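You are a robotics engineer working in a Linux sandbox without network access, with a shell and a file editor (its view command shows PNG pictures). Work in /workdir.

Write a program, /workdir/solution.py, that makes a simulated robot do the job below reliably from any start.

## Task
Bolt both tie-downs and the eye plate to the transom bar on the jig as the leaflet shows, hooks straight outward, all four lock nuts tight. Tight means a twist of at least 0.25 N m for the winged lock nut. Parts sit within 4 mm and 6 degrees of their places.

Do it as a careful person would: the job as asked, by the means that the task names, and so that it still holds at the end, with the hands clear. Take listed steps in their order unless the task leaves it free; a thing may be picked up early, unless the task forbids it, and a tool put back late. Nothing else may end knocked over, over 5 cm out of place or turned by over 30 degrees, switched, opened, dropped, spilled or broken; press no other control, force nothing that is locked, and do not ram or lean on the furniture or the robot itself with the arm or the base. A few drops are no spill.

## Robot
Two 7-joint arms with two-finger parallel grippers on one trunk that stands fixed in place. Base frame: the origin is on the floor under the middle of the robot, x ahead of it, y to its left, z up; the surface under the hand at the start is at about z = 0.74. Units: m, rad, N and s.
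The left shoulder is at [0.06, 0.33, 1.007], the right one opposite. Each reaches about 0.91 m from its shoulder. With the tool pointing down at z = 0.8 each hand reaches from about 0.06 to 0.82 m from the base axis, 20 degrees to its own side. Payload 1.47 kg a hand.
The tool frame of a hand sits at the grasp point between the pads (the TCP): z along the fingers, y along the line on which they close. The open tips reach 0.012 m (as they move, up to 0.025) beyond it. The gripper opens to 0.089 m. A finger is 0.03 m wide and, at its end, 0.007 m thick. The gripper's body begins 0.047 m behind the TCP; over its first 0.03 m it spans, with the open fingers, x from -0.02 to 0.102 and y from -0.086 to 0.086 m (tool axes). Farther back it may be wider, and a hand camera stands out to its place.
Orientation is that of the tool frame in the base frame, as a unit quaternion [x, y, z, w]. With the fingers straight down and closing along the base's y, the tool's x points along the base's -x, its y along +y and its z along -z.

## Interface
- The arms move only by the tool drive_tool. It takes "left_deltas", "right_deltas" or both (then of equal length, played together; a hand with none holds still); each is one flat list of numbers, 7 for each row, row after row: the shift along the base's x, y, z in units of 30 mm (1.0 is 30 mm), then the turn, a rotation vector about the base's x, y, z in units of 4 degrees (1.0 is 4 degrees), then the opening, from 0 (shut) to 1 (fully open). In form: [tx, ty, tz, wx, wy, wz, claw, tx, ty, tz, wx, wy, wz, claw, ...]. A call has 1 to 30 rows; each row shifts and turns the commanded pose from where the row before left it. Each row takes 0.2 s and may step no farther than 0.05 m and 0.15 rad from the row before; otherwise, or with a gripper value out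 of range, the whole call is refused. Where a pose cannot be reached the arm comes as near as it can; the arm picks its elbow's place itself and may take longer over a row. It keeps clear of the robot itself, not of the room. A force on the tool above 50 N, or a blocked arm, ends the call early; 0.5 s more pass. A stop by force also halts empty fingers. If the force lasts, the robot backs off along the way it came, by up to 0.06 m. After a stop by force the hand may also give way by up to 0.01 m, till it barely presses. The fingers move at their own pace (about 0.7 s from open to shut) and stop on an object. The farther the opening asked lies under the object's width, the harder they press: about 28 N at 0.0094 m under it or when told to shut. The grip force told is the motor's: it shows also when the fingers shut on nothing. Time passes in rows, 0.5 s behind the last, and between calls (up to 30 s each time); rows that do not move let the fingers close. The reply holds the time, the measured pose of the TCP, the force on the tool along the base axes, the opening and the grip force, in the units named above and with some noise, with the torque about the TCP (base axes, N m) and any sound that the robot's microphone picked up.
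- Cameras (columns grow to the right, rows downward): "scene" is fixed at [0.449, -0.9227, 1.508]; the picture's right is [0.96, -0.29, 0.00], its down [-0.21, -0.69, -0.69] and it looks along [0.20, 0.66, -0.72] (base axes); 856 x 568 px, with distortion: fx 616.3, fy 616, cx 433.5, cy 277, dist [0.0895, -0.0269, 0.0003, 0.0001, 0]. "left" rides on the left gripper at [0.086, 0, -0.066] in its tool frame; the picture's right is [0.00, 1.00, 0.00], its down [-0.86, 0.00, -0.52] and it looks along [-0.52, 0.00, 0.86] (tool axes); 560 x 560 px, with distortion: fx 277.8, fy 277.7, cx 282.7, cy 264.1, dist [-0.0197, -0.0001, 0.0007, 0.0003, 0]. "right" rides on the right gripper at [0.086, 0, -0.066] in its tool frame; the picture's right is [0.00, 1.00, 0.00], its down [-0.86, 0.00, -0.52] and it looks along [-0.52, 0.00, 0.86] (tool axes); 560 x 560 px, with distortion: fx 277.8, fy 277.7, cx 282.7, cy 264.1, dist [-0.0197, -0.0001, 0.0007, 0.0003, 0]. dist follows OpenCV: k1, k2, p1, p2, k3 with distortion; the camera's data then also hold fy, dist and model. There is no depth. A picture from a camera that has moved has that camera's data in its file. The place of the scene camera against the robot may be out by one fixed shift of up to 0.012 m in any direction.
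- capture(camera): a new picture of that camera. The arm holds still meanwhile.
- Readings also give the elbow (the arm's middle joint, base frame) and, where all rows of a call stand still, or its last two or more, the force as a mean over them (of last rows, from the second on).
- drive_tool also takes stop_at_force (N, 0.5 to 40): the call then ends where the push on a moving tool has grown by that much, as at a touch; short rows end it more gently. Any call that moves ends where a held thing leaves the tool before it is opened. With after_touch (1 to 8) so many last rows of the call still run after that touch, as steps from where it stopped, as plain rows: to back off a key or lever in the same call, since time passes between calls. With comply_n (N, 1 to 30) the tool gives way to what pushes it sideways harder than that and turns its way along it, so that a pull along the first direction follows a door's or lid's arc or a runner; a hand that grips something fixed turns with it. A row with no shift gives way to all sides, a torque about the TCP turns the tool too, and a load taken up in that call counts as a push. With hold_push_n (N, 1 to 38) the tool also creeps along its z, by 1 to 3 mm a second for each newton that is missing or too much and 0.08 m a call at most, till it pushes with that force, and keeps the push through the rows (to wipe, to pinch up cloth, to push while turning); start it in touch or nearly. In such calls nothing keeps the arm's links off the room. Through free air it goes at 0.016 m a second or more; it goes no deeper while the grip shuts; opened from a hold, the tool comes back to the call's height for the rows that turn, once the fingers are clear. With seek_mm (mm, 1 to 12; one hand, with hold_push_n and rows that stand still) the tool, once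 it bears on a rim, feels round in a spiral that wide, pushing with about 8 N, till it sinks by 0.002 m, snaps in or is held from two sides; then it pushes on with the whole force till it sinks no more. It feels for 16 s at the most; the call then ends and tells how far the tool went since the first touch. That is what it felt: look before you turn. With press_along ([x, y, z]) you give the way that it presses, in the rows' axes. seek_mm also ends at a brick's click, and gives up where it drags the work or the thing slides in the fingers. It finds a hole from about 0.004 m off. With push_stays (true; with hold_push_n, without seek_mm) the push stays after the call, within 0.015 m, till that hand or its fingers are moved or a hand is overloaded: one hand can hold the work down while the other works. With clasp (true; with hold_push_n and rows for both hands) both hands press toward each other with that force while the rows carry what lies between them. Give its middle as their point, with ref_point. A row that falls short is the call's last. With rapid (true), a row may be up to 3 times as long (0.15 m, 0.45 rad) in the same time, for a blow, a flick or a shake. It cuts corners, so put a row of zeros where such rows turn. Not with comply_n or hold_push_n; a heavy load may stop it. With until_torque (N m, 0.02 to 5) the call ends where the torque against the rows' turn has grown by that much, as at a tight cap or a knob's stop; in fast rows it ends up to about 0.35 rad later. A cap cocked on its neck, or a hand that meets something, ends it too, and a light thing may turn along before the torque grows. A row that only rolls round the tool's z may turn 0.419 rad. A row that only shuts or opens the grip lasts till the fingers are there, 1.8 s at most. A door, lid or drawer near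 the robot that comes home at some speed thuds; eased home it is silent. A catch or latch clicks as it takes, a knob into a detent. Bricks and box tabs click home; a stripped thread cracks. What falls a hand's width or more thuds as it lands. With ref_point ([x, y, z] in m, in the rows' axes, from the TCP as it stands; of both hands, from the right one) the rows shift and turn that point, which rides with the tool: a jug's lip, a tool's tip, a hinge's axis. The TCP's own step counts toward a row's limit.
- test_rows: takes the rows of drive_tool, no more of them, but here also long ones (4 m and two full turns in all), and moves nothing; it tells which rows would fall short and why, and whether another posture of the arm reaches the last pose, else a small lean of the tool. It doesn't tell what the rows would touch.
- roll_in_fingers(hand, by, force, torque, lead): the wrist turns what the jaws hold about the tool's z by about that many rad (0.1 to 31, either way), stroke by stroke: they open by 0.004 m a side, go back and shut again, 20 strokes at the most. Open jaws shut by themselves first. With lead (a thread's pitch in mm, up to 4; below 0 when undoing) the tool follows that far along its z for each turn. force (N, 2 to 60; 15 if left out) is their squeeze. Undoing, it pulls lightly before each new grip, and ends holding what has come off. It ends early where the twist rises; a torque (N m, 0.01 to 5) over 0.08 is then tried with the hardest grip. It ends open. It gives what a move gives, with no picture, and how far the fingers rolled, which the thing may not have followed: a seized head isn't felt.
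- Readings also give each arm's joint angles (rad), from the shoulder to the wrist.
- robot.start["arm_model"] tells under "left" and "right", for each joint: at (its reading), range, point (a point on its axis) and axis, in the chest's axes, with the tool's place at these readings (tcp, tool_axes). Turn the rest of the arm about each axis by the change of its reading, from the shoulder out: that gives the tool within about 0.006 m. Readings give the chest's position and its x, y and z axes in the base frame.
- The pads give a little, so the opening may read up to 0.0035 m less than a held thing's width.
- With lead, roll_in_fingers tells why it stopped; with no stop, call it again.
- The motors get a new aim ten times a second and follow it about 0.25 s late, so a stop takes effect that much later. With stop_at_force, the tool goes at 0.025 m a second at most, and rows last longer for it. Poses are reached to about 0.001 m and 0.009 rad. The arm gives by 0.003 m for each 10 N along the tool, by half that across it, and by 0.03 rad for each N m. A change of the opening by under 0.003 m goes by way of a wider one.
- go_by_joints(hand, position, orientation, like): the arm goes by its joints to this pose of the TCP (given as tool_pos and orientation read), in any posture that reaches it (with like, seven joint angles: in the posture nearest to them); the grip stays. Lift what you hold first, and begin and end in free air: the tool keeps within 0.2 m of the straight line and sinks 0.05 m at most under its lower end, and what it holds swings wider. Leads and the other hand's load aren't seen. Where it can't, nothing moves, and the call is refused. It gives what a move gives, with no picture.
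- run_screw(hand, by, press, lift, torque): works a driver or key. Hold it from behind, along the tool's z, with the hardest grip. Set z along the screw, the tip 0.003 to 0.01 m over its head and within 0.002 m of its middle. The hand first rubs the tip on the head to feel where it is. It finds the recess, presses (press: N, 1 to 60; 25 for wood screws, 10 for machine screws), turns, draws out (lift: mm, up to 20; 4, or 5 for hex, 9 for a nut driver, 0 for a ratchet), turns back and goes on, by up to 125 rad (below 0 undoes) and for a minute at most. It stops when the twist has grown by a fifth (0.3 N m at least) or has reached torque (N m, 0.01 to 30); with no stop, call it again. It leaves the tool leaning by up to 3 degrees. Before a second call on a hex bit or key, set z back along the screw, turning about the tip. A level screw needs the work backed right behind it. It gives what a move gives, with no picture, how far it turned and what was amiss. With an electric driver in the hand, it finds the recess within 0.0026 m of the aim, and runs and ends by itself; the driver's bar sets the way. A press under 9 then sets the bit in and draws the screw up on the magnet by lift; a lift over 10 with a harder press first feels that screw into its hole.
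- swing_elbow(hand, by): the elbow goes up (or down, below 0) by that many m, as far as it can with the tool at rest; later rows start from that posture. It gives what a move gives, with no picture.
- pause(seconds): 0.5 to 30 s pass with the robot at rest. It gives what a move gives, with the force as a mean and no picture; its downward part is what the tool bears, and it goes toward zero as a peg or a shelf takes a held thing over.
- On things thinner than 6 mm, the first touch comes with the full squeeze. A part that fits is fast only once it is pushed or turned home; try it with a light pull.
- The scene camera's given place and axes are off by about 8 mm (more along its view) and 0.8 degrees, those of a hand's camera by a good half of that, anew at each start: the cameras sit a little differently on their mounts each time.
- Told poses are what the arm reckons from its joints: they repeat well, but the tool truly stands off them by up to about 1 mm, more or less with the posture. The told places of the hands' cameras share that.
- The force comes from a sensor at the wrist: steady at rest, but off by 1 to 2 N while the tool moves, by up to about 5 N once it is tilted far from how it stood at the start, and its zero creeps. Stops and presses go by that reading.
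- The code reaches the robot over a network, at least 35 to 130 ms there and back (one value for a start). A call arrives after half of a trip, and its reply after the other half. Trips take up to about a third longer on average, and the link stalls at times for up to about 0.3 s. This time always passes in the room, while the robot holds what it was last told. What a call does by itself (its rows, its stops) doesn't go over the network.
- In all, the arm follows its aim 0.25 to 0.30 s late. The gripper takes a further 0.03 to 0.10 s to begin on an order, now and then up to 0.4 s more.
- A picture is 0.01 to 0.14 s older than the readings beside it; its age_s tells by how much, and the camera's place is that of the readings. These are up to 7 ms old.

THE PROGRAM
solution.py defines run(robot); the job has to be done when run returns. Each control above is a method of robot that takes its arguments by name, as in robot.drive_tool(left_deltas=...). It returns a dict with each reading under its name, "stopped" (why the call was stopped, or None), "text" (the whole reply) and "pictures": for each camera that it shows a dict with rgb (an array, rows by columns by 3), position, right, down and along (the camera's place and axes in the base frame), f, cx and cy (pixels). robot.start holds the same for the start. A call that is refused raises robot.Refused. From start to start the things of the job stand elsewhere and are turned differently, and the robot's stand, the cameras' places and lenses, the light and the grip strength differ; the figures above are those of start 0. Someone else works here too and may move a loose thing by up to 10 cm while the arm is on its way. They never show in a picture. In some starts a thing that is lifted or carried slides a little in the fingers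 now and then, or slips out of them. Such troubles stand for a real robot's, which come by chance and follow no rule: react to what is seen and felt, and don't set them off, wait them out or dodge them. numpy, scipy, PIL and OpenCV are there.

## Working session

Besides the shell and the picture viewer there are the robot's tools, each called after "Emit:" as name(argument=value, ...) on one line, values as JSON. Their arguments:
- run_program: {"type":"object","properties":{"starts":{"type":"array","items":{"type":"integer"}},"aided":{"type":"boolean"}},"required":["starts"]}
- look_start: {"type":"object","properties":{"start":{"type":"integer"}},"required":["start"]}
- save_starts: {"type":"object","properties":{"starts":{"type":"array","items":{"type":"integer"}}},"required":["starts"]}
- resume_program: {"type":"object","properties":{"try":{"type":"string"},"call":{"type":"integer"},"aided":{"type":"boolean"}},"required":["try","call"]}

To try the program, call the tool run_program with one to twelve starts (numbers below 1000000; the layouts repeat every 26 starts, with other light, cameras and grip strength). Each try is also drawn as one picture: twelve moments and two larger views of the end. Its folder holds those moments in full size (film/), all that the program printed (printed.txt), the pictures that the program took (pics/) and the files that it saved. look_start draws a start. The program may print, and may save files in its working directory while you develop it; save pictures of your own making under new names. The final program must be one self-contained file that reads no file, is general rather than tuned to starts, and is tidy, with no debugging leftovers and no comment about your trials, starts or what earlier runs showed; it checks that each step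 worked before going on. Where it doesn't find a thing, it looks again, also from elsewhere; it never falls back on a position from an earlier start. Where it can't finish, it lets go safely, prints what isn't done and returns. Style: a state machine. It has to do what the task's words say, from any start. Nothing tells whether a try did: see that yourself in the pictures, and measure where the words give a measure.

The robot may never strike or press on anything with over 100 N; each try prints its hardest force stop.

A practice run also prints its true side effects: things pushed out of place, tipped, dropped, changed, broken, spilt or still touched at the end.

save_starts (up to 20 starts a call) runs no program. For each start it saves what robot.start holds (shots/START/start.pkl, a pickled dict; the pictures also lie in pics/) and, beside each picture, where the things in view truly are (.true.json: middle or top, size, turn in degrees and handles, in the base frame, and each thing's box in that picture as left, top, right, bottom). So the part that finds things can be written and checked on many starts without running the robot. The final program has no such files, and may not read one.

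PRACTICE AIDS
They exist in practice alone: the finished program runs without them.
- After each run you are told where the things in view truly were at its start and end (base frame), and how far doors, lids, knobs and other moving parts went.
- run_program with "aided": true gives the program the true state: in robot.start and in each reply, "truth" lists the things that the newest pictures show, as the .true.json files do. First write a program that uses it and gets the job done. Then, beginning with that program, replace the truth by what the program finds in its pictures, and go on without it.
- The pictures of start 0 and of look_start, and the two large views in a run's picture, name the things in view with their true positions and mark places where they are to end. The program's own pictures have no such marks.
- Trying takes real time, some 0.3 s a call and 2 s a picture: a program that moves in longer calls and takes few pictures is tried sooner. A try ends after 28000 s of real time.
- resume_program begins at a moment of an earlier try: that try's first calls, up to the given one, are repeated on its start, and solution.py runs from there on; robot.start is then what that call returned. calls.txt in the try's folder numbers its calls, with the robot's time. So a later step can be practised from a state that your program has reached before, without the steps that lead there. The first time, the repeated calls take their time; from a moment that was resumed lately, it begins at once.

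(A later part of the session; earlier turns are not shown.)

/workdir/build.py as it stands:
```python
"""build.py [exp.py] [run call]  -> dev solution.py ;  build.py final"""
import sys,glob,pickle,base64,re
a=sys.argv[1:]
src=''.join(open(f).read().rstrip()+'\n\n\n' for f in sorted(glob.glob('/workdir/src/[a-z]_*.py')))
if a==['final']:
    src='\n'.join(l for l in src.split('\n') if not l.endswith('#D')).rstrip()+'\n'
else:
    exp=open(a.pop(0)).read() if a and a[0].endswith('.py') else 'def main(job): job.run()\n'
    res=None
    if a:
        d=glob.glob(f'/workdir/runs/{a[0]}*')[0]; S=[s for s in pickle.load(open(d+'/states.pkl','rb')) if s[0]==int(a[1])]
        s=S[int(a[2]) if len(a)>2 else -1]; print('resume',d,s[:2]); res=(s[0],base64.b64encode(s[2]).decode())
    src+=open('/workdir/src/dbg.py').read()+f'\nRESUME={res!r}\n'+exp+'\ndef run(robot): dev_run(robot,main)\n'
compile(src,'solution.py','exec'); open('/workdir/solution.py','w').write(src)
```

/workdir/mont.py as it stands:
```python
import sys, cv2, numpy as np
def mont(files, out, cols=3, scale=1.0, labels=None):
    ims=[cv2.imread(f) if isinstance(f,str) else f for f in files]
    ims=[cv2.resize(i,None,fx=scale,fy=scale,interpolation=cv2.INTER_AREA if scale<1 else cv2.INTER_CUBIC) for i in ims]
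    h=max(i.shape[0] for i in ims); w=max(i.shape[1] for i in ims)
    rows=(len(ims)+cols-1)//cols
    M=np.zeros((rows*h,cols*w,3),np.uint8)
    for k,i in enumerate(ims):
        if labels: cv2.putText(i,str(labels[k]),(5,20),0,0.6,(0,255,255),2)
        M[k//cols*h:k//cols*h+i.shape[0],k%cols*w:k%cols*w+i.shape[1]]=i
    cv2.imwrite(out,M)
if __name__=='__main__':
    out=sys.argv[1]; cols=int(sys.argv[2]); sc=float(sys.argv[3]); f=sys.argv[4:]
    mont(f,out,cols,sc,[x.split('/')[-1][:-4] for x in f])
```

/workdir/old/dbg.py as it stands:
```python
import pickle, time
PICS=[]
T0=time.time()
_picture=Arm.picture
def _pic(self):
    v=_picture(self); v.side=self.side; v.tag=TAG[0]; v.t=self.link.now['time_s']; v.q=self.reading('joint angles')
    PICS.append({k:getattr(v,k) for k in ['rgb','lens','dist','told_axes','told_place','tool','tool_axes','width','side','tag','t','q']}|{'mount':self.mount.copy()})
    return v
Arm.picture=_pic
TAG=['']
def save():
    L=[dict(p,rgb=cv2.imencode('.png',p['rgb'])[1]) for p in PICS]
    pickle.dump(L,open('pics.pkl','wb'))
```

```bash
cd /workdir && cat src/f_room.py src/g_bench.py src/h_plan.py
```

```text
# ---------------------------------------------------------------- room and reach


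@dataclass(eq=False)
class Thing:
    """One thing on the bench, where it was last seen."""
    kind: Kind
    pose: Pose
    rack: object = None
    seat: int = None
    shifts: int = 0

    @property
    def loose(self):
        """Whether it is a part that lies on the bench by itself."""
        return bool(self.kind.grasps) and self.rack is None and self.seat is None

    @property
    def top(self):
        return self.pose.carry(part_hull(self.kind))[:, 2].max()

    def lay(self, pose):
        """Notes that the thing has been brought to this place on the bench."""
        self.pose, self.shifts = Pose(at_height(pose.place, TABLE), pose.yaw), self.shifts + 1

    @property
    def grasps(self):
        """The grasps that suit it where it stands: only over a rack can the fingers reach below it."""
        return [grasp for grasp in self.kind.grasps if not (grasp.sink if self.rack else grasp.drop)]


@cache
def part_hull(kind):
    return np.vstack([fill(*bounds, 9 * MM) for bounds in kind.blocks])


class Obstacles:
    """The boxes that some things take up."""

    def __init__(self, things):
        boxes = [(thing.pose, bounds) for thing in things for bounds in thing.kind.blocks]
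        self.middles = np.reshape([pose.carry(bounds.mean(0)) for pose, bounds in boxes], (-1, 3))
        self.halves = np.reshape([(high - low) / 2 for _, (low, high) in boxes], (-1, 3))
        self.axes = np.reshape([pose.axes for pose, _ in boxes], (-1, 3, 3))
        self.extents = (np.abs(self.axes) @ self.halves[..., None])[..., 0]
        self.top = (self.middles + self.extents)[:, 2].max(initial=TABLE)

    def gaps(self, points, enough):
        """How far each point keeps from the boxes, up to what is enough; below zero inside one."""
        points = np.ascontiguousarray(points.T)
        least = np.full(points.shape[1], enough)
        near = ((self.middles + self.extents + enough > points.min(1, initial=np.inf))
                & (self.middles - self.extents - enough < points.max(1, initial=-np.inf))).all(1)
        for middle, half, axes in zip(self.middles[near], self.halves[near], self.axes[near]):
            beyond = np.abs(axes.T @ (points - middle[:, None])) - half[:, None]
            least = np.minimum(least, np.sqrt((np.maximum(beyond, 0) ** 2).sum(0)) + np.minimum(beyond.max(0), 0))
        return least

    def clearance(self, points, enough=15 * MM):
        return self.gaps(points[points[:, 2] < self.top + enough], enough).min(initial=enough)

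    def hide(self, points, eye):
        """Which of the points lie behind a box, seen from the eye."""
        starts = np.einsum("pbi,bij->pbj", points[:, None] - self.middles, self.axes)
        ways = np.einsum("pi,bij->pbj", eye - points, self.axes) + 1e-9
        shares = np.stack([(-self.halves - starts) / ways, (self.halves - starts) / ways])
        return (shares.max(0).min(2) > np.maximum(shares.min(0).max(2), 0.005)).any(1)

    def crowding(self, tool, opening):
        """How tight the room is for the hand on its way down to the pose; infinite where it would touch."""
        hull = tool.carry(hand_hull(round(opening, 3)))
        room = self.clearance(np.vstack([hull, hull + 0.02 * UP]), 8 * MM)
        if room < MM or hull[:, 2].min() < TABLE + MM:
            return np.inf
        return ((8 * MM - room) / (4 * MM)) ** 2

    def taking(self, pose, grasp):
        return self.crowding(pose @ grasp.tool, grasp.width + grasp.room)

    def leaving(self, pose, grasp):
        return self.crowding(pose @ grasp.lifted.tool + grasp.drop * UP, min(FULL_OPENING, grasp.lifted.width + 6 * MM))


def strain(arm, tool, rise):
    """How hard it is for the arm to stand at the pose and to rise from it; infinite where it cannot."""
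    spare, spin = np.minimum(arm.spare(tool), arm.spare(tool + rise * UP)), np.abs(arm.spin(tool))
    cost = (np.maximum(0.0, 0.035 - spare) / 0.012) ** 2 + (spin / (100 * DEG)) ** 2
    return np.where((spare < 0) | (spin > 160 * DEG), np.inf, cost)
# ---------------------------------------------------------------- what is on the bench

BENCH_MIDDLE, BENCH_REACH = np.array([0.73, -0.05, TABLE]), np.array([0.25, 0.68])
EXPECTED = {JIG: 1, BAR: 1, WIDE_RACK: 1, GOLD_RACK: 1, TIE: 2, EYE: 1, BOLT_RACK: 1, NUT: 4}


class Bench:
    """The things that have been found, and the looking for them."""

    def __init__(self):
        self.things = []

    def of(self, kind):
        return [thing for thing in self.things if thing.kind is kind]

    def besides(self, thing):
        return [other for other in self.things if other is not thing]

    def in_rack(self, rack):
        return [thing for thing in self.things if thing.rack is rack and thing.seat is None]

    def apart_from(self, thing):
        """The things that do not move with this one."""
        return [other for other in self.besides(thing) if other not in self.in_rack(thing)]

    @property
    def mounted(self):
        return [self.jig] + [thing for thing in self.things if thing.seat is not None]

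    @property
    def jig(self):
        return self.of(JIG)[0]

    def seat_pose(self, kind, seat):
        return self.jig.pose @ kind.seats[seat]

    def waiting(self, kind):
        """The parts of a kind that are still to be mounted, in the order of the seats."""
        return sorted((thing for thing in self.of(kind) if thing.seat is None),
                      key=lambda thing: self.jig.pose.inverse.carry(thing.pose.place)[0])

    def seat_for(self, thing):
        free = [seat for seat in range(len(thing.kind.seats)) if all(one.seat != seat for one in self.of(thing.kind))]
        return free[self.waiting(thing.kind).index(thing)]

    def overhang(self, thing):
        """The room that the large parts other than this one will take once they are mounted."""
        return [Thing(kind, self.seat_pose(kind, self.seat_for(other)))
                for kind in (BAR, TIE) for other in self.waiting(kind) if other is not thing]

    @cached_property
    def spots(self):
        """Places that are sure to be on the bench: those between the things as they first stood."""
        corners = np.vstack([thing.pose.carry(part_hull(thing.kind))[:, :2] for thing in self.things])
        outline = cv2.convexHull(corners.astype(np.float32))
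        ticks = [np.arange(low, high, pitch) for low, high, pitch in zip(corners.min(0), corners.max(0), (0.008, 0.02))]
        return np.array([(x, y, TABLE) for x, y in product(*ticks) if cv2.pointPolygonTest(outline, (x, y), True) > 0.02])

    def missing(self):
        return [kind for kind, count in EXPECTED.items() if len(self.of(kind)) < count]

    def taken(self, kind, pose, others):
        """Whether another known thing already stands where this one would."""
        middle = pose.carry(np.array([kind.blocks[0].mean(0)]))
        return Obstacles(others).clearance(middle) < 4 * MM

    def candidates(self, kind, views, middle, reach, others):
        """The poses near middle at which the views show a thing of this kind, the clearest first."""
        pitch = 2 * MM if kind.shape.span > 0.03 else 1.25 * MM
        for pose, score in sweep(views, kind.shape, middle, reach, pitch=pitch, count=12):
            dbg("  candidate", kind.name, pz(pose), score)  #D
            if score < kind.shape.least:
                return
            if not self.taken(kind, pose, others) and kind.shape.looks_right(views, pose):
                yield fit(views, kind.shape.edges, pose, ON_LEVEL)[0]

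    def take_stock(self, views):
        """Adds the things that the views show and that are still missing."""
        for kind in self.missing():
            for pose in self.candidates(kind, views, BENCH_MIDDLE, BENCH_REACH, self.things):
                self.add(Thing(kind, pose))
                if len(self.of(kind)) == EXPECTED[kind]:
                    break

    def find_again(self, thing, views, middle, reach):
        """Looks for a thing on the bench near middle. A rack takes its parts along."""
        pose = next(self.candidates(thing.kind, views, middle, reach, self.apart_from(thing)), None)
        if pose is None:
            return False
        if thing.kind.shape.period:
            pose = Pose(pose.place, thing.pose.yaw + wrap(pose.yaw - thing.pose.yaw, thing.kind.shape.period))
        dbg("found", thing.kind.name, pz(thing.pose), pz(pose))  #D
        for part in self.in_rack(thing):
            part.pose = pose @ thing.pose.inverse @ part.pose
        thing.pose, thing.rack = pose, None
        return True

    def review(self, views):
        """Follows the things that somebody may have moved."""
        for thing in self.things:
            if thing.loose or self.in_rack(thing):
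                self.find_again(thing, views, thing.pose.place, 0.12)

    def pinpoint(self, view, edges, pose, freedom, landmarks=()):
        """Sights edges in the frame of pose: first together with those of the landmarks near them, then alone.

        Returns the pose, and the share of the edges that the view confirms.
        """
        obstacles = Obstacles(self.things)

        def shown(some):
            return some[~obstacles.hide(pose.carry(some[:, :3]), view.place)]

        own = shown(edges)
        around = np.vstack([own] + [shown(carried(pose.inverse @ thing.pose, thing.kind.shape.edges))
                                    for thing in landmarks])
        around = around[cdist(around[:, :2], edges[:, :2]).min(1) < 0.03]
        coarse, support = sight(view, around, pose, freedom)
        if len(around) == len(own):
            return coarse, support
        fine, support = fit([view], own, coarse, on_level(MM), (2, 1.5))
        dbg("  pinpoint", (coarse.place - pose.place) / MM, (fine.place - coarse.place) / MM, len(own), len(around))  #D
        return (fine if support > 0.6 and apart(fine.place, coarse.place) < 1.5 * MM else coarse), support

    def add(self, thing):
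        """Notes a thing and, for a rack, the four parts that stand in it."""
        self.things.append(thing)
        if thing.kind is JIG and np.sin(thing.pose.yaw) < 0:
            thing.pose = thing.pose @ Pose((0, 0, 0), np.pi)
        for rack_kind, kind, pitch, z in STOCK:
            if thing.kind is rack_kind:
                self.things += [Thing(kind, thing.pose @ Pose(np.array([x, 0, z]) * MM), thing)
                                for x in row_of_four(pitch)]
# ---------------------------------------------------------------- planning one carry


@dataclass
class Plan:
    """Which arm takes the thing how, and where it is to stand afterwards: on a seat, or else on the bench."""
    cost: float = np.inf
    thing: Thing = None
    arm: Arm = None
    grasp: Grasp = None
    goal: Pose = None
    seat: int = None


def cheapest(options, extra, patience=600):
    """The least of cost + extra(item) over (cost, item) pairs, with its item; extra is asked sparingly."""
    best = (np.inf, None)
    for cost, item in sorted(options, key=lambda option: option[0])[:patience]:
        if cost >= best[0] - 0.1:
            break
        best = min(best, (cost + extra(item), item), key=lambda option: option[0])
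    return best


def slide_path(start, end, count):
    """Poses on the way between two that stand on the bench."""
    angle = wrap(end.yaw - start.yaw)
    return [Pose(start.place + share * (end.place - start.place), start.yaw + share * angle)
            for share in np.arange(1, count + 1) / count]


def twisted(kind, goal):
    """The poses that a part takes on its seat while it is held."""
    return [goal @ Pose((0, 0, 0), -angle) for angle in {0.0, kind.twist}]


class Planner:
    """Finds the next carry."""

    def __init__(self, arms, bench):
        self.arms, self.bench = arms, bench

    def seatings(self, thing, arm, grasp):
        """The ways to bring a part in this grasp onto its seat, as (cost, goal)."""
        kind, seat = thing.kind, self.bench.seat_pose(thing.kind, self.bench.seat_for(thing))
        facing = arm.outward(seat.place) + kind.twist / 2 - lean_and_heading(grasp.tool.axes)[1] - seat.yaw
        angles = sorted(2 * np.pi * np.arange(kind.turns) / kind.turns, key=lambda angle: abs(wrap(angle - facing)))
        return [(grasp.effort + max(strain(arm, pose @ grasp.lifted.tool, kind.entry + 6 * MM)
                                    for pose in twisted(kind, goal)), goal)
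                for goal in (seat @ Pose((0, 0, 0), angle) for angle in angles[:5])]

    def straight(self, thing, others):
        """The easiest way to carry the thing straight to its seat."""
        obstacles, options = Obstacles(others), []
        for arm, grasp in product(self.arms, thing.grasps):
            if grasp.mounts and (cost := strain(arm, thing.pose @ grasp.tool, 0.025)) < np.inf:
                options += [(cost + more, (arm, grasp, goal)) for more, goal in self.seatings(thing, arm, grasp)]
        taking = cache(lambda grasp: obstacles.taking(thing.pose, grasp))
        cost, option = cheapest(options, lambda option: taking(option[1]) + max(
            obstacles.leaving(pose, option[1]) for pose in twisted(thing.kind, option[2])))
        return Plan(cost, thing, *option, self.bench.seat_for(thing)) if option else Plan()

    def by_stages(self, thing, others, reserved=(), holding=None):
        """The easiest way to bring the thing to a spot, off what is reserved, from which it can be mounted.

        holding is the plan by which it has been taken up already.
        """
        now, later = Obstacles(others), Obstacles(others + list(reserved))
        if holding:
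            firsts = [(0.0, holding.arm, holding.grasp)]
        else:
            firsts = [(cost + now.taking(thing.pose, grasp), arm, grasp) for arm, grasp in product(self.arms, thing.grasps)
                      if (cost := grasp.effort + strain(arm, thing.pose @ grasp.tool, 0.025)) < np.inf]
        seconds = [(cheapest(self.seatings(thing, arm, grasp), lambda goal: now.leaving(goal, grasp))[0], arm, grasp)
                   for arm, grasp in product(self.arms, thing.kind.grasps) if grasp.mounts and not grasp.drop]
        firsts, seconds = ([leg for leg in sorted(legs, key=lambda leg: leg[0])[:60] if leg[0] < np.inf]
                           for legs in (firsts, seconds))
        if not (firsts and seconds):
            return Plan()
        hull = part_hull(thing.kind)
        middle, foot = at_height(hull.mean(0), 0), hull[hull[:, 2] == 0]
        foot = foot[::1 + len(foot) // 80]
        options = []
        for yaw in self.bench.jig.pose.yaw + np.r_[np.arange(-180, 180, 15), -5, 5, -175, 175] * DEG:
            rests, angle = Pose(self.bench.spots - yawed(yaw) @ middle, yaw), abs(wrap(yaw - thing.pose.yaw))
            downs = np.array([cost + strain(arm, rests @ grasp.lifted.tool, 0.025)
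                              + (np.inf if grasp.drags and angle > 30 * DEG else 0) for cost, arm, grasp in firsts])
            ups = np.array([cost + strain(arm, rests @ grasp.tool, 0.025) for cost, arm, grasp in seconds])
            costs = downs.min(0) + ups.min(0) + 0.3 * angle + 4 * np.hypot(*(rests.place - thing.pose.place).T[:2])
            able = np.flatnonzero(costs < np.inf)
            points = rests.place[able, None] + foot @ rests.axes.T
            rooms = later.gaps(points.reshape(-1, 3), 0.03).reshape(len(able), len(foot)).min(1)
            options += [(costs[k] + 100 * (0.03 - room), (Pose(rests.place[k], rests.axes), downs[:, k], ups[:, k]))
                        for k, room in zip(able, rooms) if room > 8 * MM]

        def first_leg(rest, downs):
            open_way = all(now.clearance(pose.carry(foot)) > 5 * MM for pose in slide_path(thing.pose, rest, 6))
            return cheapest(zip(downs - downs.min(), firsts),
                            lambda leg: now.leaving(rest, leg[2]) if open_way or not leg[2].drags else np.inf)

        def surcharge(option):
            rest, downs, ups = option
            cost = first_leg(rest, downs)[0]
            return cost if cost == np.inf else cost + cheapest(zip(ups - ups.min(), seconds),
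                                                               lambda leg: later.taking(rest, leg[2]))[0]

        cost, option = cheapest(options, surcharge)
        return Plan(cost, thing, *first_leg(*option[:2])[1][1:], option[0]) if option else Plan()

    def easiest(self, thing, others):
        """Straight to the seat, unless a change of grip on the way is clearly easier."""
        plan = self.straight(thing, others)
        if plan.cost > 6:
            staged = self.by_stages(thing, others)
            if staged.cost + 2 + 3 * thing.shifts < plan.cost:
                return staged
        return plan

    def next_step(self, kind):
        """The next carry toward mounting the parts of a kind, the easiest of them first."""
        waiting = sorted(self.bench.waiting(kind), key=lambda thing: self.straight(thing, self.bench.besides(thing)).cost)
        return next((plan for plan in map(self.next_carry, waiting) if plan.thing), Plan())

    def next_carry(self, thing):
        """The next carry toward mounting the thing: its own, or that of a part which has to make way first."""
        others = self.bench.besides(thing)
        plan = self.easiest(thing, others)
        seated = Thing(thing.kind, self.bench.seat_pose(thing.kind, self.bench.seat_for(thing)))
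        for other in [other for other in others if other.loose and other.shifts < 3]:
            rest, hull = [one for one in others if one is not other], other.pose.carry(part_hull(other.kind))
            eased = plan
            if plan.cost > 8 and Obstacles([thing]).clearance(hull, 0.1) < 0.1:
                eased = self.easiest(thing, rest)
            gap = Obstacles([seated]).clearance(hull, 0.1)
            shut_in = thing.kind in (BAR, TIE) and (
                gap < 6 * MM or gap < 0.1 and self.easiest(other, rest + [seated]).cost > 12)
            if shut_in or eased.cost < plan.cost - 4:
                way = slide_path(thing.pose, eased.goal, 4) if eased.goal and eased.seat is None else []
                aside = self.by_stages(other, rest + [thing], [Thing(thing.kind, pose) for pose in way]
                                       + self.bench.overhang(other))
                if aside.thing:
                    return aside
        return plan
```

```bash
cd /workdir && cat src/i_moves.py src/j_job.py
```

```text
# ---------------------------------------------------------------- moves with an eye on the bench

CRUISE = TABLE + 0.08
SLIDE = 12 * MM


def camera_over(point, heading, height, tilt=CAMERA_DOWN):
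    """The tool's pose that aims the camera at the point from that far away."""
    axes = attitude(heading, tilt)
    return Pose(point - axes @ (CAMERA_AXIS * height + CAMERA_PLACE), axes)


def travel(arm, goal, obstacles, load=np.zeros((0, 3))):
    """Goes over everything in between to the goal, or to as low above it as there is room.

    load holds a carried part's points in the tool's frame; room is left for it to slide down in the fingers.
    """
    hull = np.vstack([arm.hull(Pose((0, 0, 0))), load, load - SLIDE * arm.aim.axes[2]])
    while obstacles.clearance(arm.within_reach(goal).carry(hull)) < 4 * MM:
        goal = goal + 5 * MM * UP
    ends = [arm.aim, arm.within_reach(goal)]
    lows = [pose.carry(hull)[:, 2].min() for pose in ends]
    floor = CRUISE if apart(arm.aim.place, goal.place) > 0.06 else min(lows)
    for height in floor + np.arange(0, 0.16, 0.015):
        up, over = (arm.within_reach(pose + max(0.0, height - low) * UP, 2 * MM) for pose, low in zip(ends, lows))
        if all(obstacles.clearance(pose.carry(hull)) > 9 * MM for pose in arm.line(up, over, 0.015)):
            break
    poses = [arm.aim]
    for station in (up, over, ends[1]):
        if np.linalg.norm(station.place - poses[-1].place) > MM or station is over:
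            poses += arm.line(poses[-1], station, 0.02 if station is not over else 0.04) + [station]
    if stopped := arm.follow(poses[1:] + [ends[1]] * 2):
        raise Trouble(f"the {arm.side} arm was stopped on its way: {stopped}")
    miss = arm.aim.inverse @ arm.pose
    if np.linalg.norm(miss.place) > 2.5 * MM or np.linalg.norm(rotvec(miss.axes)) > 0.7 * DEG:
        dbg("resync", miss.place / MM, rotvec(miss.axes) / DEG)  #D
        arm.aim = arm.pose
        arm.move(ends[1], rest=3)


def lower(arm, goal, force, step, point=None):
    """Comes down to the goal in stages, each of which makes up for what the joints' friction left over before.

    Given a point in the tool's frame, it goes on until that point stands right. Returns whether it touched.
    """
    gap, correction = arm.aim.place[2] - goal.place[2], Pose((0, 0, 0))
    for left in np.array([5, 2.5, 0] + ([] if point is None else [-0.2, -0.4, -0.6])) * MM:
        target = goal + min(left, gap) * UP
        if arm.move(target @ correction, step=step, rest=1, stop_at_force=force):
            return True
        if point is not None:  #D
            dbg("  stage", left / MM, (arm.pose.carry(point) - target.carry(point)) / MM, rotvec(arm.pose.axes @ target.axes.T) / DEG)  #D
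        if left <= 0 and (point is None or apart(arm.pose.carry(point), target.carry(point)) < 0.5 * MM):
            break
        if np.linalg.norm((correction @ arm.pose.inverse @ target).place) < 3.5 * MM:
            correction = correction @ arm.pose.inverse @ target
    return False


class Fork:
    """The half-open fingers as a loose wrench on a nut's wings. It leans outward as far as the arm's length asks.

    The headings of the fingers and of the wings count from the outward direction; the nut goes on as they fall.
    """
    GAP, WIDE_GAP, WING, LEAD = 11 * MM, 18 * MM, 4.3 * MM, 1.5875 * MM
    FIRST, LAST = 150 * DEG, -100 * DEG

    def __init__(self, arm, nut):
        self.arm, self.foot = arm, nut.place
        self.outward = arm.outward(nut.place)
        self.heading, self.wings = arm.spin(arm.aim), nut.yaw - self.outward
        self.turns, self.zero, self.engaged = 0.0, 0.0, False
        for self.lean in np.arange(0, 26, 2) * DEG:
            if arm.spare(self.pose(0.0, False)) > 8 * MM:
                break

    @property
    def twist(self):
        return self.arm.twist - self.zero

    def pose(self, heading, engaged):
        """The tool's pose, with the finger tips between the hub and the wings' tops, or else above the wings."""
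        axes = turn(-self.lean * unit(self.outward + np.pi / 2)) @ attitude(self.outward + heading)
        middle = self.foot + (18 * MM - self.turns * self.LEAD) * UP
        tips = -4 * MM + 8 * MM * self.lean if engaged else 8 * MM + 22 * MM * self.lean
        return Pose(middle - axes[:, 2] * (tips + tip_reach(self.GAP)), axes)

    def arc(self, end, step=0.41):
        headings = np.linspace(self.heading, end, 2 + int(abs(end - self.heading) / step))
        self.heading = end
        return [self.pose(heading, self.engaged) for heading in headings]

    def way_out(self):
        """The poses that take the fingers off the wings and above them."""
        poses = self.arc(self.wings) if self.engaged else [self.arm.aim]
        self.arm.opening, self.engaged = self.WIDE_GAP, False
        return poses[1:] + self.arm.line(poses[-1], self.pose(self.heading, False), 0.02)

    def engage(self):
        """Goes back over the wings and down on them. Returns whether they have come between the fingers."""
        poses = self.way_out()
        self.wings = self.FIRST - (self.FIRST - self.wings) % np.pi
        poses += self.arc(self.wings)
        if stopped := self.arm.follow(poses + poses[-1:]):
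            raise Trouble(f"the fingers were stopped above the nut: {stopped}")
        goal = self.pose(self.heading, True)
        self.arm.move(goal, step=4 * MM, stop_at_force=4)
        self.zero, self.engaged = self.arm.twist, self.arm.pose.place[2] < goal.place[2] + 3.5 * MM
        return self.engaged

    def turn_to(self, end, step, rest=0, **options):
        """Turns the nut along, and notes where its wings then stand. Returns why it stopped early, or None."""
        arm, poses = self.arm, self.arc(end, step)
        arm.opening = self.GAP
        stopped = arm.follow(poses + poses[-1:] * rest, **options)
        self.heading = arm.spin(arm.aim)
        wings = min(self.wings, arm.spin(arm.pose) + (arm.width - self.WING) / 0.03)
        self.turns, self.wings = self.turns + (self.wings - wings) / (2 * np.pi), wings
        return stopped
# ---------------------------------------------------------------- the job


class State(Enum):
    SURVEY = auto()
    CHOOSE = auto()
    REVIEW = auto()
    APPROACH = auto()
    LOCATE = auto()
    DRAG = auto()
    PICK = auto()
    SET_DOWN = auto()
    ALIGN = auto()
    INSERT = auto()
    CHECK = auto()
    THREAD = auto()
    RUN_DOWN = auto()
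    TIGHTEN = auto()
    RECOVER = auto()
    FINISH = auto()
    DONE = auto()


SURVEY_STOPS = {"left": (0.42, 0.17), "right": (-0.55, -0.31, -0.07)}
NUDGES = [np.zeros(3)] + [2.2 * MM * unit(angle * DEG) for angle in (0, 180, 60, 240, 300, 120)]
SNUG, TIGHT = 0.15, 0.42
MOST_SETBACKS = 15


class Job:
    """The state machine: each state is a method that returns the next state."""

    def __init__(self, link):
        self.link = link
        self.arms = [Arm(link, "left"), Arm(link, "right")]
        self.bench = Bench()
        self.planner = Planner(self.arms, self.bench)
        self.state = State.SURVEY
        self.plan = Plan()
        self.held = None
        self.fork = None
        self.reviewed = False
        self.clear_at = 0.0
        self.misses = 0
        self.setbacks = 0

    def run(self):
        while self.state is not State.DONE:
            checkpoint(self, self.state.name)  #D
            try:
                self.state = getattr(self, self.state.name.lower())()
            except Trouble as trouble:
                print(f"{self.state.name.lower()}: {trouble}")
                dbg("TROUBLE", trouble)  #D
                self.setbacks += 1
                self.state = State.RECOVER if self.setbacks <= MOST_SETBACKS else State.DONE

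    @property
    def arm(self):
        return self.plan.arm

    @property
    def thing(self):
        return self.plan.thing

    @property
    def kind(self):
        return self.plan.thing.kind

    def go(self, arm, goal):
        """Takes the arm and what it holds to the goal, with the other arm out of the way."""
        for other in self.arms:
            if other is not arm and apart(other.aim.place, other.home.place) > 0.01:
                travel(other, other.home, Obstacles(self.bench.things))
        if self.held:
            travel(arm, goal, Obstacles(self.bench.besides(self.thing)), self.held.carry(part_hull(self.kind)))
            self.check_hold()
        else:
            travel(arm, goal, Obstacles(self.bench.things))

    def check_hold(self):
        self.thing.pose = self.arm.pose @ self.held
        if not self.arm.holds:
            raise Trouble(f"the {self.kind.name} is not in the fingers")

    # ------------------------------------------------------------ finding

    def look(self, arm, pose):
        self.go(arm, pose)
        return arm.picture()

    def overview(self, arm):
        return [self.look(arm, camera_over(np.array([0.61, y, TABLE]), 0.0, 0.41)) for y in SURVEY_STOPS[arm.side]]

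    def survey(self):
        views = []
        for arm in self.arms:
            arm.go_by_joints(arm.home)
        for arm in self.arms:
            high = self.overview(arm)
            middle = np.array([0.66, 0.27 * arm.sign, TABLE])
            low = [self.look(arm, camera_over(middle, heading * DEG, 0.25, tilt * DEG))
                   for heading, tilt in ((0, 35), (80, 0), (0, 0), (-80, 0))]
            arm.mount, agreeing = solve_mount(high + low, middle)
            dbg("mount", arm.mount[:3] / MM, arm.mount[3:] / DEG, agreeing)  #D
            views += high
        self.bench.take_stock(views)
        dbg("missing", [kind.name for kind in self.bench.missing()], len(self.bench.spots))  #D
        return State.FINISH if self.bench.missing() else State.CHOOSE

    def review(self):
        self.bench.review([view for arm in self.arms for view in self.overview(arm)])
        self.reviewed = True
        return State.CHOOSE

    def choose(self):
        """Plans the next carry; one that needs room on the bench waits for a fresh look at it."""
        kind = next((kind for kind in LEAFLET_ORDER if self.bench.waiting(kind)), None)
        if kind is None:
            return State.FINISH
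        self.plan = self.planner.next_step(kind)
        if not self.reviewed and (kind is BAR or self.plan.seat is None):
            return State.REVIEW
        if self.plan.thing is None:
            return State.FINISH
        self.reviewed = self.reviewed and self.plan.seat is None
        dbg("-----", self.kind.name, self.plan.seat, self.arm.side, pz(self.plan.grasp.tool), self.plan.cost, pz(self.plan.goal))  #D
        return State.APPROACH

    def hover_pose(self):
        """The tool's pose above the grasp, with the finger tips clear of the thing."""
        tool = self.thing.pose @ self.plan.grasp.tool
        return tool + max(0.035, self.thing.top + 0.014 - self.arm.hull(tool)[:, 2].min()) * UP

    def approach(self):
        """Goes over the thing and makes sure that it is still there."""
        arm, thing, shape = self.arm, self.thing, self.kind.shape
        arm.grip(min(FULL_OPENING, self.plan.grasp.width + self.plan.grasp.room))
        hover = self.hover_pose()
        ahead = unit(lean_and_heading(hover.axes)[1])
        behind = (hover.place - thing.pose.carry(shape.edges[:, :3].mean(0))) @ ahead
        view = self.look(arm, hover - behind * ahead * (behind > 0.03))
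        angle = 0.0 if thing.rack else min(shape.period / 2, max(4 * DEG, 5 * MM / shape.span))
        pose, support = self.bench.pinpoint(view, shape.edges, thing.pose, on_level(6 * MM, angle),
                                            [thing.rack] if thing.rack else [])
        dbg("hover", pz(thing.pose), pz(pose), support, err(self.kind, pose))  #D
        if support < 0.45:
            return State.LOCATE
        thing.pose = pose
        return State.DRAG if self.plan.grasp.drags else State.PICK

    def locate(self):
        """Looks for a thing that is not where it was: near that place from two sides, then all over the bench."""
        arm, thing = self.arm, self.thing
        self.setbacks += 1
        middle = at_height(thing.pose.carry(part_hull(self.kind).mean(0)), TABLE)
        heading = arm.outward(middle)
        views = [self.look(arm, camera_over(middle - 0.03 * unit(heading) + side * unit(heading + np.pi / 2), heading, 0.28))
                 for side in (-0.04, 0.04)]
        if self.setbacks <= MOST_SETBACKS and (
                self.bench.find_again(thing, views, thing.pose.place, 0.14)
                or self.bench.find_again(thing, [view for one in self.arms for view in self.overview(one)],
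                                         BENCH_MIDDLE, BENCH_REACH)):
            dbg("located", self.kind.name, pz(thing.pose), err(self.kind, thing.pose), show=True)  #D
            return State.CHOOSE
        print(f"the {self.kind.name} cannot be found")
        return State.FINISH

    # ------------------------------------------------------------ taking and leaving

    def drag(self):
        """Hooks the finger tips into two of the bar's holes and slides it along the bench."""
        arm, thing, grasp = self.arm, self.thing, self.plan.grasp
        tool = thing.pose @ grasp.tool
        if lower(arm, tool + 3 * MM * UP, 5, 4 * MM):
            raise Trouble("the fingers met something above the bar")
        arm.move(arm.aim - 0.011 * UP, step=MM, stop_at_force=5)
        sunk = arm.pose.place - tool.place
        dbg("hooked", sunk / MM, arm.reading("ft_force"))  #D
        if sunk[2] > -2.5 * MM:
            raise Trouble("the finger tips did not find the bar's holes")
        path = [pose @ grasp.tool + sunk - MM * UP for pose in slide_path(thing.pose, self.plan.goal, 4)]
        arm.move(*path, step=0.004, stop_at_force=15)
        thing.lay(arm.pose @ grasp.tool.inverse)
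        dbg("dragged", pz(thing.pose), arm.reading("ft_force"))  #D
        arm.move(arm.aim + 0.03 * UP, step=0.01)
        return State.CHOOSE

    def pick(self):
        arm, thing, grasp = self.arm, self.thing, self.plan.grasp
        tool, hover = thing.pose @ grasp.tool, self.hover_pose()
        if apart(arm.aim.place, hover.place) > 0.01:
            self.go(arm, hover)
        if not lower(arm, tool, 5, 4 * MM) and grasp.sink:
            arm.move(arm.aim - grasp.sink * UP, step=0.5 * MM, stop_at_force=3)
        dbg("down", (arm.pose.place - tool.place) / MM)  #D
        if arm.pose.place[2] > tool.place[2] + 2.5 * MM:
            raise Trouble(f"the fingers met something on their way down to the {self.kind.name}")
        arm.grip(grasp.width - self.kind.squeeze)
        dbg("grip", arm.width / MM, grasp.width / MM, arm.reading("ft_force"), arm.reading("grip_force"))  #D
        if not (arm.holds and grasp.lifted.width - 3.5 * MM < arm.width < grasp.width + 3 * MM):
            raise Trouble(f"the fingers did not close on the {self.kind.name}")
        self.held = grasp.held(thing.pose.inverse @ arm.pose)
        self.misses, self.clear_at = 0, self.kind.entry + 2 * MM
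        arm.move(arm.aim + 0.025 * UP, step=0.005)
        dbg("lifted", arm.width / MM, err(self.kind, arm.pose @ self.held, arm))  #D
        self.check_hold()
        return State.SET_DOWN if self.plan.seat is None else State.ALIGN

    def release(self):
        """Lets go and rises until the fingers are clear of the part and of the bolts."""
        arm = self.arm
        self.thing.pose, self.thing.rack, self.held = arm.pose @ self.held, None, None
        arm.grip(min(FULL_OPENING, arm.width + 7 * MM))
        top = max(self.thing.top, TABLE + BOLT_TOP * MM if self.plan.seat is not None else 0)
        arm.move(arm.aim + max(0.025, top + 0.014 - arm.hull(arm.aim)[:, 2].min()) * UP, step=0.012)

    def set_down(self):
        arm, rest = self.arm, self.plan.goal @ self.held.inverse
        self.go(arm, rest + 0.022 * UP)
        arm.move(rest - 6 * MM * UP, step=2 * MM, stop_at_force=3 + self.kind.weight)
        dbg("set down", pz(arm.pose @ self.held), arm.reading("ft_force"))  #D
        self.release()
        self.thing.lay(self.thing.pose)
        return State.CHOOSE

    # ------------------------------------------------------------ mounting

    def beside(self, tool):
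        """The pose next to this one from which the camera looks past the fingers at the seat."""
        if self.kind in (BAR, TIE):
            sideways = at_height(tool.axes[:, 1], 0)
            return tool + sideways * np.sign(sideways @ (self.arm.shoulder - tool.place)) * (0.06 if self.kind is BAR else 0.042)
        return tool - 0.035 * unit(lean_and_heading(tool.axes)[1])

    def align(self):
        """Sights the seat from beside it with the part in hand, so that the arm's own errors drop out."""
        plan, kind, jig = self.plan, self.kind, self.bench.jig
        view = self.look(self.arm, self.beside(plan.goal @ self.held.inverse + (kind.entry + 0.02) * UP))
        seen, support = self.bench.pinpoint(view, seat_marks(kind, plan.seat), jig.pose, on_level(4.5 * MM),
                                            self.bench.mounted)
        dbg("seat", (seen.place - jig.pose.place) / MM, support)  #D
        plan.goal.place = seen.carry(kind.seats[plan.seat].place)
        return State.INSERT

    def insert(self):
        """Lowers the part on its seat by feel, and tries a little to the side where it does not go on."""
        arm, plan, kind = self.arm, self.plan, self.kind
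        seated = plan.goal @ self.held.inverse
        seated += yawed(lean_and_heading(seated.axes)[1]) @ NUDGES[self.misses]
        drop = plan.grasp.lifted.drop
        arm.move(seated + (self.clear_at + (6 * MM if self.misses else SLIDE + 4 * MM)) * UP, step=0.012)
        touched = lower(arm, seated + self.clear_at * UP, 3, 2 * MM, self.held.place)
        dbg("above", touched, ((arm.pose @ self.held).place - plan.goal.place) / MM, err(kind, arm.pose @ self.held, arm))  #D
        height = arm.pose.place[2] - seated.place[2] if touched else np.inf
        passed = kind.entry - 4 * MM
        while height == np.inf or drop + 2.5 * MM < height < passed:
            before, way = height, arm.pose.place[2] - seated.place[2] - drop + 2 * MM
            arm.move(arm.aim - way * UP, step=1.5 * MM if height < np.inf else MM + way / 60, stop_at_force=3 + kind.weight / 2)
            height = arm.pose.place[2] - seated.place[2]
            dbg("touch", ((arm.pose @ self.held).place - plan.goal.place) / MM, drop / MM, arm.reading("ft_force"))  #D
            if height > before - MM or kind is NUT:
                break
        self.check_hold()
        if kind is NUT:
            return State.THREAD
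        if height > passed and kind is not BOLT:
            return self.missed(height)
        self.release()
        return State.CHECK

    def missed(self, height):
        self.misses, self.clear_at = self.misses + 1, max(self.clear_at, height + 2 * MM)
        dbg("MISS", self.kind.name, height / MM, show=True)  #D
        self.arm.move(self.arm.aim + 8 * MM * UP, step=4 * MM)
        if self.misses == len(NUDGES):
            raise Trouble(f"the {self.kind.name} does not go on")
        return State.INSERT

    def check(self):
        """Looks whether the part sits on its seat, if need be from other places too."""
        arm, plan, thing, shape = self.arm, self.plan, self.thing, self.kind.shape
        thing.pose = plan.goal
        middle = plan.goal.carry(shape.top[:, :3].mean(0))
        outward = arm.outward(middle)
        near = self.beside(arm.aim) if shape.span < 0.03 else arm.aim
        for tool in (near, camera_over(middle, outward, 0.17), camera_over(middle, outward, 0.15, 10 * DEG)):
            angle = 3 * DEG * (shape.span > 0.03)
            pose, support = self.bench.pinpoint(self.look(arm, tool), shape.top, plan.goal, on_level(3 * MM, angle))
            dbg("check", self.kind.name, (pose.place - plan.goal.place) / MM, wrap(pose.yaw - plan.goal.yaw) / DEG, support, err(self.kind, plan.goal))  #D
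            if support > 0.6 and apart(pose.place, plan.goal.place) < 2.5 * MM:
                break
        else:
            dbg("UNCONFIRMED", self.kind.name, show=True)  #D
        thing.seat = plan.seat
        return State.CHOOSE

    def thread(self):
        """Turns the nut on under a light push, and tries with a light pull whether the thread has caught."""
        arm = self.arm
        for _ in range(2):
            nut = arm.aim @ self.held - 1.5 * MM * UP
            arm.follow([Pose(nut.place, yawed(-angle) @ nut.axes) @ self.held.inverse
                        for angle in np.linspace(0, NUT.twist / 2, 8)])
            dbg("twist", ((arm.pose @ self.held).place - self.plan.goal.place) / MM, arm.reading("ft_force"), arm.twist)  #D
            arm.move(arm.aim - 5 * MM * UP, step=0.7 * MM, stop_at_force=2.5)
        nut = arm.pose @ self.held
        arm.move(arm.aim + 4.5 * MM * UP, step=0.6 * MM, stop_at_force=3)
        rise = (arm.pose @ self.held).place[2] - nut.place[2]
        dbg("pull", (nut.place - self.plan.goal.place) / MM, rise / MM, arm.reading("ft_force"))  #D
        if rise > 1.5 * MM:
            return self.missed(nut.place[2] - self.plan.goal.place[2])
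        self.release()
        self.fork = Fork(arm, Pose(at_height((nut.place + self.plan.goal.place) / 2, nut.place[2]), nut.yaw))
        self.misses = 0
        return State.RUN_DOWN

    def run_down(self):
        """One stroke of the fingers on the wings."""
        fork = self.fork
        if not fork.engage():
            self.misses += 1
            dbg("FORK MISS", show=True)  #D
            if self.misses > 6:
                raise Trouble("the fingers do not come down on the wings")
            fork.wings += 35 * DEG
            return State.RUN_DOWN
        stopped = fork.turn_to(fork.LAST, 0.41 if fork.turns < 4.7 else 0.15, until_torque=SNUG)
        dbg("stroke", fork.turns, bool(stopped), fork.twist, fork.zero, self.arm.width / MM, self.arm.reading("ft_force"), fork.lean / DEG)  #D
        if stopped or fork.twist > SNUG:
            return State.TIGHTEN
        if fork.turns > 9:
            raise Trouble("the nut does not get tight")
        return State.RUN_DOWN

    def tighten(self):
        """Turns on in small steps until the torque, read at rest, is well over what is asked."""
        arm, fork = self.arm, self.fork
        while fork.twist < TIGHT:
            if fork.heading < -150 * DEG:
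                return State.RUN_DOWN
            if stopped := fork.turn_to(fork.heading - 0.1, 0.06, rest=2):
                raise Trouble(f"the fingers were stopped on the nut: {stopped}")
            dbg("tighten", fork.turns, fork.heading / DEG, fork.twist, arm.width / MM, arm.reading("ft_force"))  #D
        dbg("TIGHT", fork.turns, fork.twist, show=True)  #D
        arm.follow(fork.way_out())
        self.thing.pose = Pose(self.plan.goal.place, fork.outward + fork.wings)
        self.thing.seat, self.fork = self.plan.seat, None
        return State.CHOOSE

    # ------------------------------------------------------------ setbacks and the end

    def recover(self):
        """Gets the hand clear. What it still holds is put down for a new grip; what it has lost is looked for."""
        if self.thing is None:
            return State.FINISH
        arm, thing = self.arm, self.thing
        if self.held:
            thing.pose = arm.pose @ self.held
        if not (self.held and arm.holds):
            self.held = None
            arm.grip(min(FULL_OPENING, arm.width + 7 * MM))
        arm.move(arm.aim + 0.04 * UP, step=0.01)
        dbg("recover", bool(self.held), err(self.kind, thing.pose, arm), show=True)  #D
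        if not self.held:
            return State.LOCATE
        plan = self.planner.by_stages(thing, self.bench.besides(thing), self.bench.overhang(thing), self.plan)
        if plan.thing is None:
            return State.FINISH
        self.plan = plan
        return State.SET_DOWN

    def finish(self):
        for arm in self.arms:
            self.go(arm, arm.home)
        left = [f"{len(self.bench.waiting(kind))} x {kind.name}" for kind in LEAFLET_ORDER if self.bench.waiting(kind)]
        print("not mounted: " + ", ".join(left) if left else "all parts are mounted and all four nuts are tight")
        return State.DONE
```

```bash
cd /workdir && cat src/dbg.py dev.py t2.py
```

```text
# ======================= dev harness
import pickle, time, io, base64, traceback
np.set_printoptions(precision=2,suppress=True,linewidth=200)
PICS=[]; STATES=[]; TAG=['']; CALLS=[0]; T0=time.time(); LINK=[None]; LOG=[]
def dbg(*a,show=False):
    s=f'[{CALLS[0]} {LINK[0].now["time_s"]:.0f}s] '+' '.join(f'{x:.2f}' if isinstance(x,(float,np.floating)) else str(x) for x in a)
    LOG.append(s)
    if show: print(s)
def pz(p): return f'({p.place[0]*1e3:.1f} {p.place[1]*1e3:.1f} {p.place[2]*1e3:.1f} y{p.yaw/DEG:.1f} t{np.arccos(min(1,abs(p.axes[2,2])))/DEG:.1f})'
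def tru(name='',near=None):
    T=[t for t in (LINK[0].truth or []) if name in t['name']]
    if near is not None: T=sorted(T,key=lambda t:np.linalg.norm(np.array(t['centre'])-near))[:1]
    return [(t['centre'],t['yaw'],t['tilt'],t.get('foot_top_z')) for t in T]
STOP=[None]
NAMES={BOLT:('bolt',31.5),WIDE:('wide',1),GOLD:('small gold',1),BAR:('bar',19),EYE:('eye',20.5),TIE:('tie-down',31),NUT:('nut',11)}
def err(K,pose,arm=None):
    if not LINK[0].truth: return ''
    if arm: arm.picture()
    c=pose.carry(np.array([90 if K is TIE else 0,0,NAMES[K][1]])*MM); t=tru(NAMES[K][0],c)
    return f'TRUE{np.round((np.array(t[0][0])-c)/MM,1)} y{wrap(t[0][1]*DEG-pose.yaw,np.pi)/DEG:.1f} t{t[0][2]}' if t else 'TRUE?'
_picture=Arm.picture
def _pic(self):
    v=_picture(self); v.side=self.side; v.tag=TAG[0]; v.t=self.link.now['time_s']; v.q=self.reading('joint angles'); v.n=len(PICS)
    PICS.append({k:getattr(v,k) for k in ['lens','dist','width','side','tag','t','q']}|dict(rgb=cv2.imencode('.png',v.rgb)[1],mount=self.mount.copy(),
        told_axes=v.told.axes,told_place=v.told.place,tool=v.tool.place,tool_axes=v.tool.axes,call=CALLS[0],truth=self.link.truth))
    return v
Arm.picture=_pic
_call=Link.call
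Link.truth=None
def _c(self,control,**a):
    CALLS[0]+=1; r=_call(self,control,**a)
    if 'truth' in r: self.truth=r['truth']['things'] if isinstance(r['truth'],dict) else r['truth']
    self.last=r
    if r.get('stopped') and 'as much as was asked' not in r['stopped']: dbg('  stopped:',r['stopped'])
    snd=[l for l in r.get('text','').split('\n') if 'sound' in l.lower() or 'heard' in l.lower()]
    if snd: dbg('  SOUND',snd)
    return r
Link.call=_c
class _P(pickle.Pickler):
    def persistent_id(s,o):
        if isinstance(o,Link): return 'LINK'
        if isinstance(o,Enum): return f'{type(o).__name__}.{o.name}'
        if type(o).__name__=='Grasp':
            for k,K in zip(('BOLT','WIDE','BAR','EYE','TIE','GOLD','NUT'),LEAFLET_ORDER):
                if o in K.grasps: return f'{k}.grasps[{K.grasps.index(o)}]'
        if isinstance(o,type) or type(o).__name__ in('Shape','Kind'):
            for k,v in globals().items():
                if v is o and (not isinstance(o,type) or o.__module__==Arm.__module__): return k
class _U(pickle.Unpickler):
    def persistent_load(s,k): return LINK[0] if k=='LINK' else eval(k,globals())
def dumps(o):
    b=io.BytesIO(); _P(b,protocol=1).dump(o); return b.getvalue()
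def checkpoint(job,label):
    TAG[0]=(job.plan.thing.kind.name+' ' if job.plan.thing else '')+label.lower(); STATES.append((CALLS[0],TAG[0],dumps(job)))
def dev_run(robot,main):
    LINK[0]=link=Link(robot)
    if RESUME: CALLS[0]=RESUME[0]; job=_U(io.BytesIO(base64.b64decode(RESUME[1]))).load()
    else: job=Job(link)
    try: main(job)
    except Exception: print(traceback.format_exc()[-900:])
    finally:
        pickle.dump(PICS,open('pics.pkl','wb')); pickle.dump(STATES,open('states.pkl','wb')); open('log.txt','w').write('\n'.join(LOG)+'\n')
        print('real',round(time.time()-T0),'sim',link.now['time_s'],'calls',CALLS[0],'pics',len(PICS))
import glob, pickle, json, sys, time, os
def dbg(*a,**k): pass
TAG=['']
for f in sorted(glob.glob('/workdir/src/[a-z]_*.py')): exec(compile(open(f).read(),f,'exec'))
from mont import mont
np.set_printoptions(precision=4,suppress=True,linewidth=170)
def load(run):
    if isinstance(run,int): run=glob.glob(f'/workdir/runs/{run:03d}_*')[0]
    elif not run.startswith('/') and not run.startswith('runs'): run=sorted(glob.glob('/workdir/runs/'+run+'*'))[0]
    V=[]
    for p in pickle.load(open(run+'/pics.pkl','rb')):
        v=View.__new__(View); v.__dict__.update(p); v.rgb=cv2.imdecode(p['rgb'],1); v.told=Pose(p['told_place'],p['told_axes']); v.tool=Pose(p['tool'],p['tool_axes']); v.remount(p['mount']); v.n=len(V); V.append(v)
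    return V
def bgr(v): return v.rgb[...,::-1].copy()
def truth(i):
    T={}
    for c in ['scene','left','right']:
        for t in json.load(open(f'/workdir/shots/{i%26}/pics/000_{c}.true.json'))['things']: T[(t['name'],tuple(t['centre']))]=t
    return list(T.values())
def survey(i,tags=('survey',)):
    M=pickle.load(open('/workdir/mounts.pkl','rb'))[i]
    V=[v for v in load(glob.glob(f'/workdir/runs/00[789]_start{i}')[0]) if v.tag in tags]
    for v in V: v.remount(M[v.side])
    return V
def ortho(v,c,yaw,L,W,res,z):
    u,w=np.meshgrid((np.arange(int(L/res))-int(L/res)/2)*res,(np.arange(int(W/res))-int(W/res)/2)*res)
    P=at_height(c,z)+u[...,None]*unit(yaw)-w[...,None]*unit(yaw+np.pi/2)
    return cv2.remap(bgr(v),v.project(P).astype(np.float32),None,cv2.INTER_CUBIC)
def grid(im,res,step=0.01):
    h,w=im.shape[:2]; im=im.copy()
    for k in range(-30,31):
        x=int(round(w/2+k*step/res)); y=int(round(h/2+k*step/res)); l=12 if k%5==0 else 5
        cv2.line(im,(x,0),(x,l),(0,0,255),1); cv2.line(im,(0,y),(l,y),(0,0,255),1)
    return im
def pz(p): return f'({p.place[0]*1e3:.1f} {p.place[1]*1e3:.1f} {p.place[2]*1e3:.1f} y{p.yaw/DEG:.1f} t{np.arccos(min(1,abs(p.axes[2,2])))/DEG:.1f})'
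def crop(v,c,half=60,scale=4,marks=()):
    u=v.project(np.asarray(c,float)); x0,y0=np.round(u).astype(int)-half
    im=cv2.resize(cv2.getRectSubPix(bgr(v),(2*half+1,2*half+1),(float(x0+half),float(y0+half))),None,fx=scale,fy=scale,interpolation=cv2.INTER_CUBIC)
    for P,col in zip(marks,[(0,0,255),(0,255,0),(255,255,0),(255,0,255)]):
        for q in v.project(P): cv2.circle(im,tuple(np.round(((q-[x0,y0])+0.5)*scale-0.5).astype(int)),1,col,-1)
    return im
class FakeLink:
    def __init__(s,i=0): s.now=pickle.load(open(f'/workdir/shots/{i}/start.pkl','rb'))
def bench(i):
    B=Bench(); K={k.name:k for k in EXPECTED}
    for n,p,y in pickle.load(open('/workdir/benches.pkl','rb'))[i]: B.add(Thing(K[n],Pose(p,y)))
    return B
def fake_arms(): L=FakeLink(); return [Arm(L,'left'),Arm(L,'right')]
def tr(v,name,near):
    T=[t for t in (v.truth or []) if name in t['name']]
    return min(T,key=lambda t:np.linalg.norm(np.array(t['centre'])-near)) if T else None
def chart(B,extra=(),label='',k=600):
    im=np.full((int(.62*k),int(1.5*k),3),255,np.uint8); px=lambda P:np.int32(np.c_[(0.7-P[:,1])*k,(1.04-P[:,0])*k]*16)
    for t,col in [(t,(0,0,0)) for t in B.things]+[(t,(0,0,255)) for t in extra]:
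        for lo,hi in t.kind.blocks: cv2.polylines(im,[px(t.pose.carry([(lo[0],lo[1],0),(hi[0],lo[1],0),(hi[0],hi[1],0),(lo[0],hi[1],0)]))],True,col,1,cv2.LINE_AA,4)
    for s in(-1,1): cv2.circle(im,tuple(px(np.array([[.06,.33*s]]))[0]),int(.716*k*16),(0,180,0),1,cv2.LINE_AA,4)
    cv2.putText(im,label,(5,20),0,.7,(255,0,0),2); return im
from dev import *
import multiprocessing as mp
KS=[globals()[k] for k in sys.argv[1:] if not k.isdigit()]; I=[int(k) for k in sys.argv[1:] if k.isdigit()] or range(26)
def d(p): return f'{p.arm.side[0]}{"D" if p.grasp.drags else "W" if abs(p.grasp.width-.042)<1e-4 else ""}{np.arccos(min(1,-p.grasp.lifted.tool.axes[2,2]))/DEG:.0f}'+(f'/{np.arcsin(abs(p.grasp.tool.axes[2,1]))/DEG:.0f}' if p.grasp.flush else '')+f':{p.cost:.0f}'
def job(i):
    B=bench(i); P=Planner(fake_arms(),B); s=f'{i:2d}'; t0=time.time(); B.spots
    for K in LEAFLET_ORDER:
        if K in KS: s+=' | '+K.name[:3]
        while B.waiting(K):
            t=B.waiting(K)[0]
            if K in KS:
                p=P.next_step(K)
                if p.thing is None: s+=' --'
                else:
                    t=p.thing; s+=' '+('' if t.kind is K else '['+t.kind.name[:3]+']')+d(p)
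                    if p.seat is None: t.pose=p.goal; t.shifts+=1; s+='>'; continue
            t.seat=B.seat_for(t); t.pose=B.seat_pose(K,t.seat)
    return s.replace('> ','>')+f' {time.time()-t0:.0f}s'
with mp.Pool(2) as p: print('\n'.join(p.map(job,I,1)))
```

```bash
cd /workdir && export OMP_NUM_THREADS=1 && python3 build.py && python3 t2.py TIE 18 && python3 -m pyflakes solution.py 2>&1 | head -20
```

```text
18 | tie [win]r0:6>r30:5>r0:1 l20/28:10>l20:1 3s
python3.13: No module named pyflakes
```

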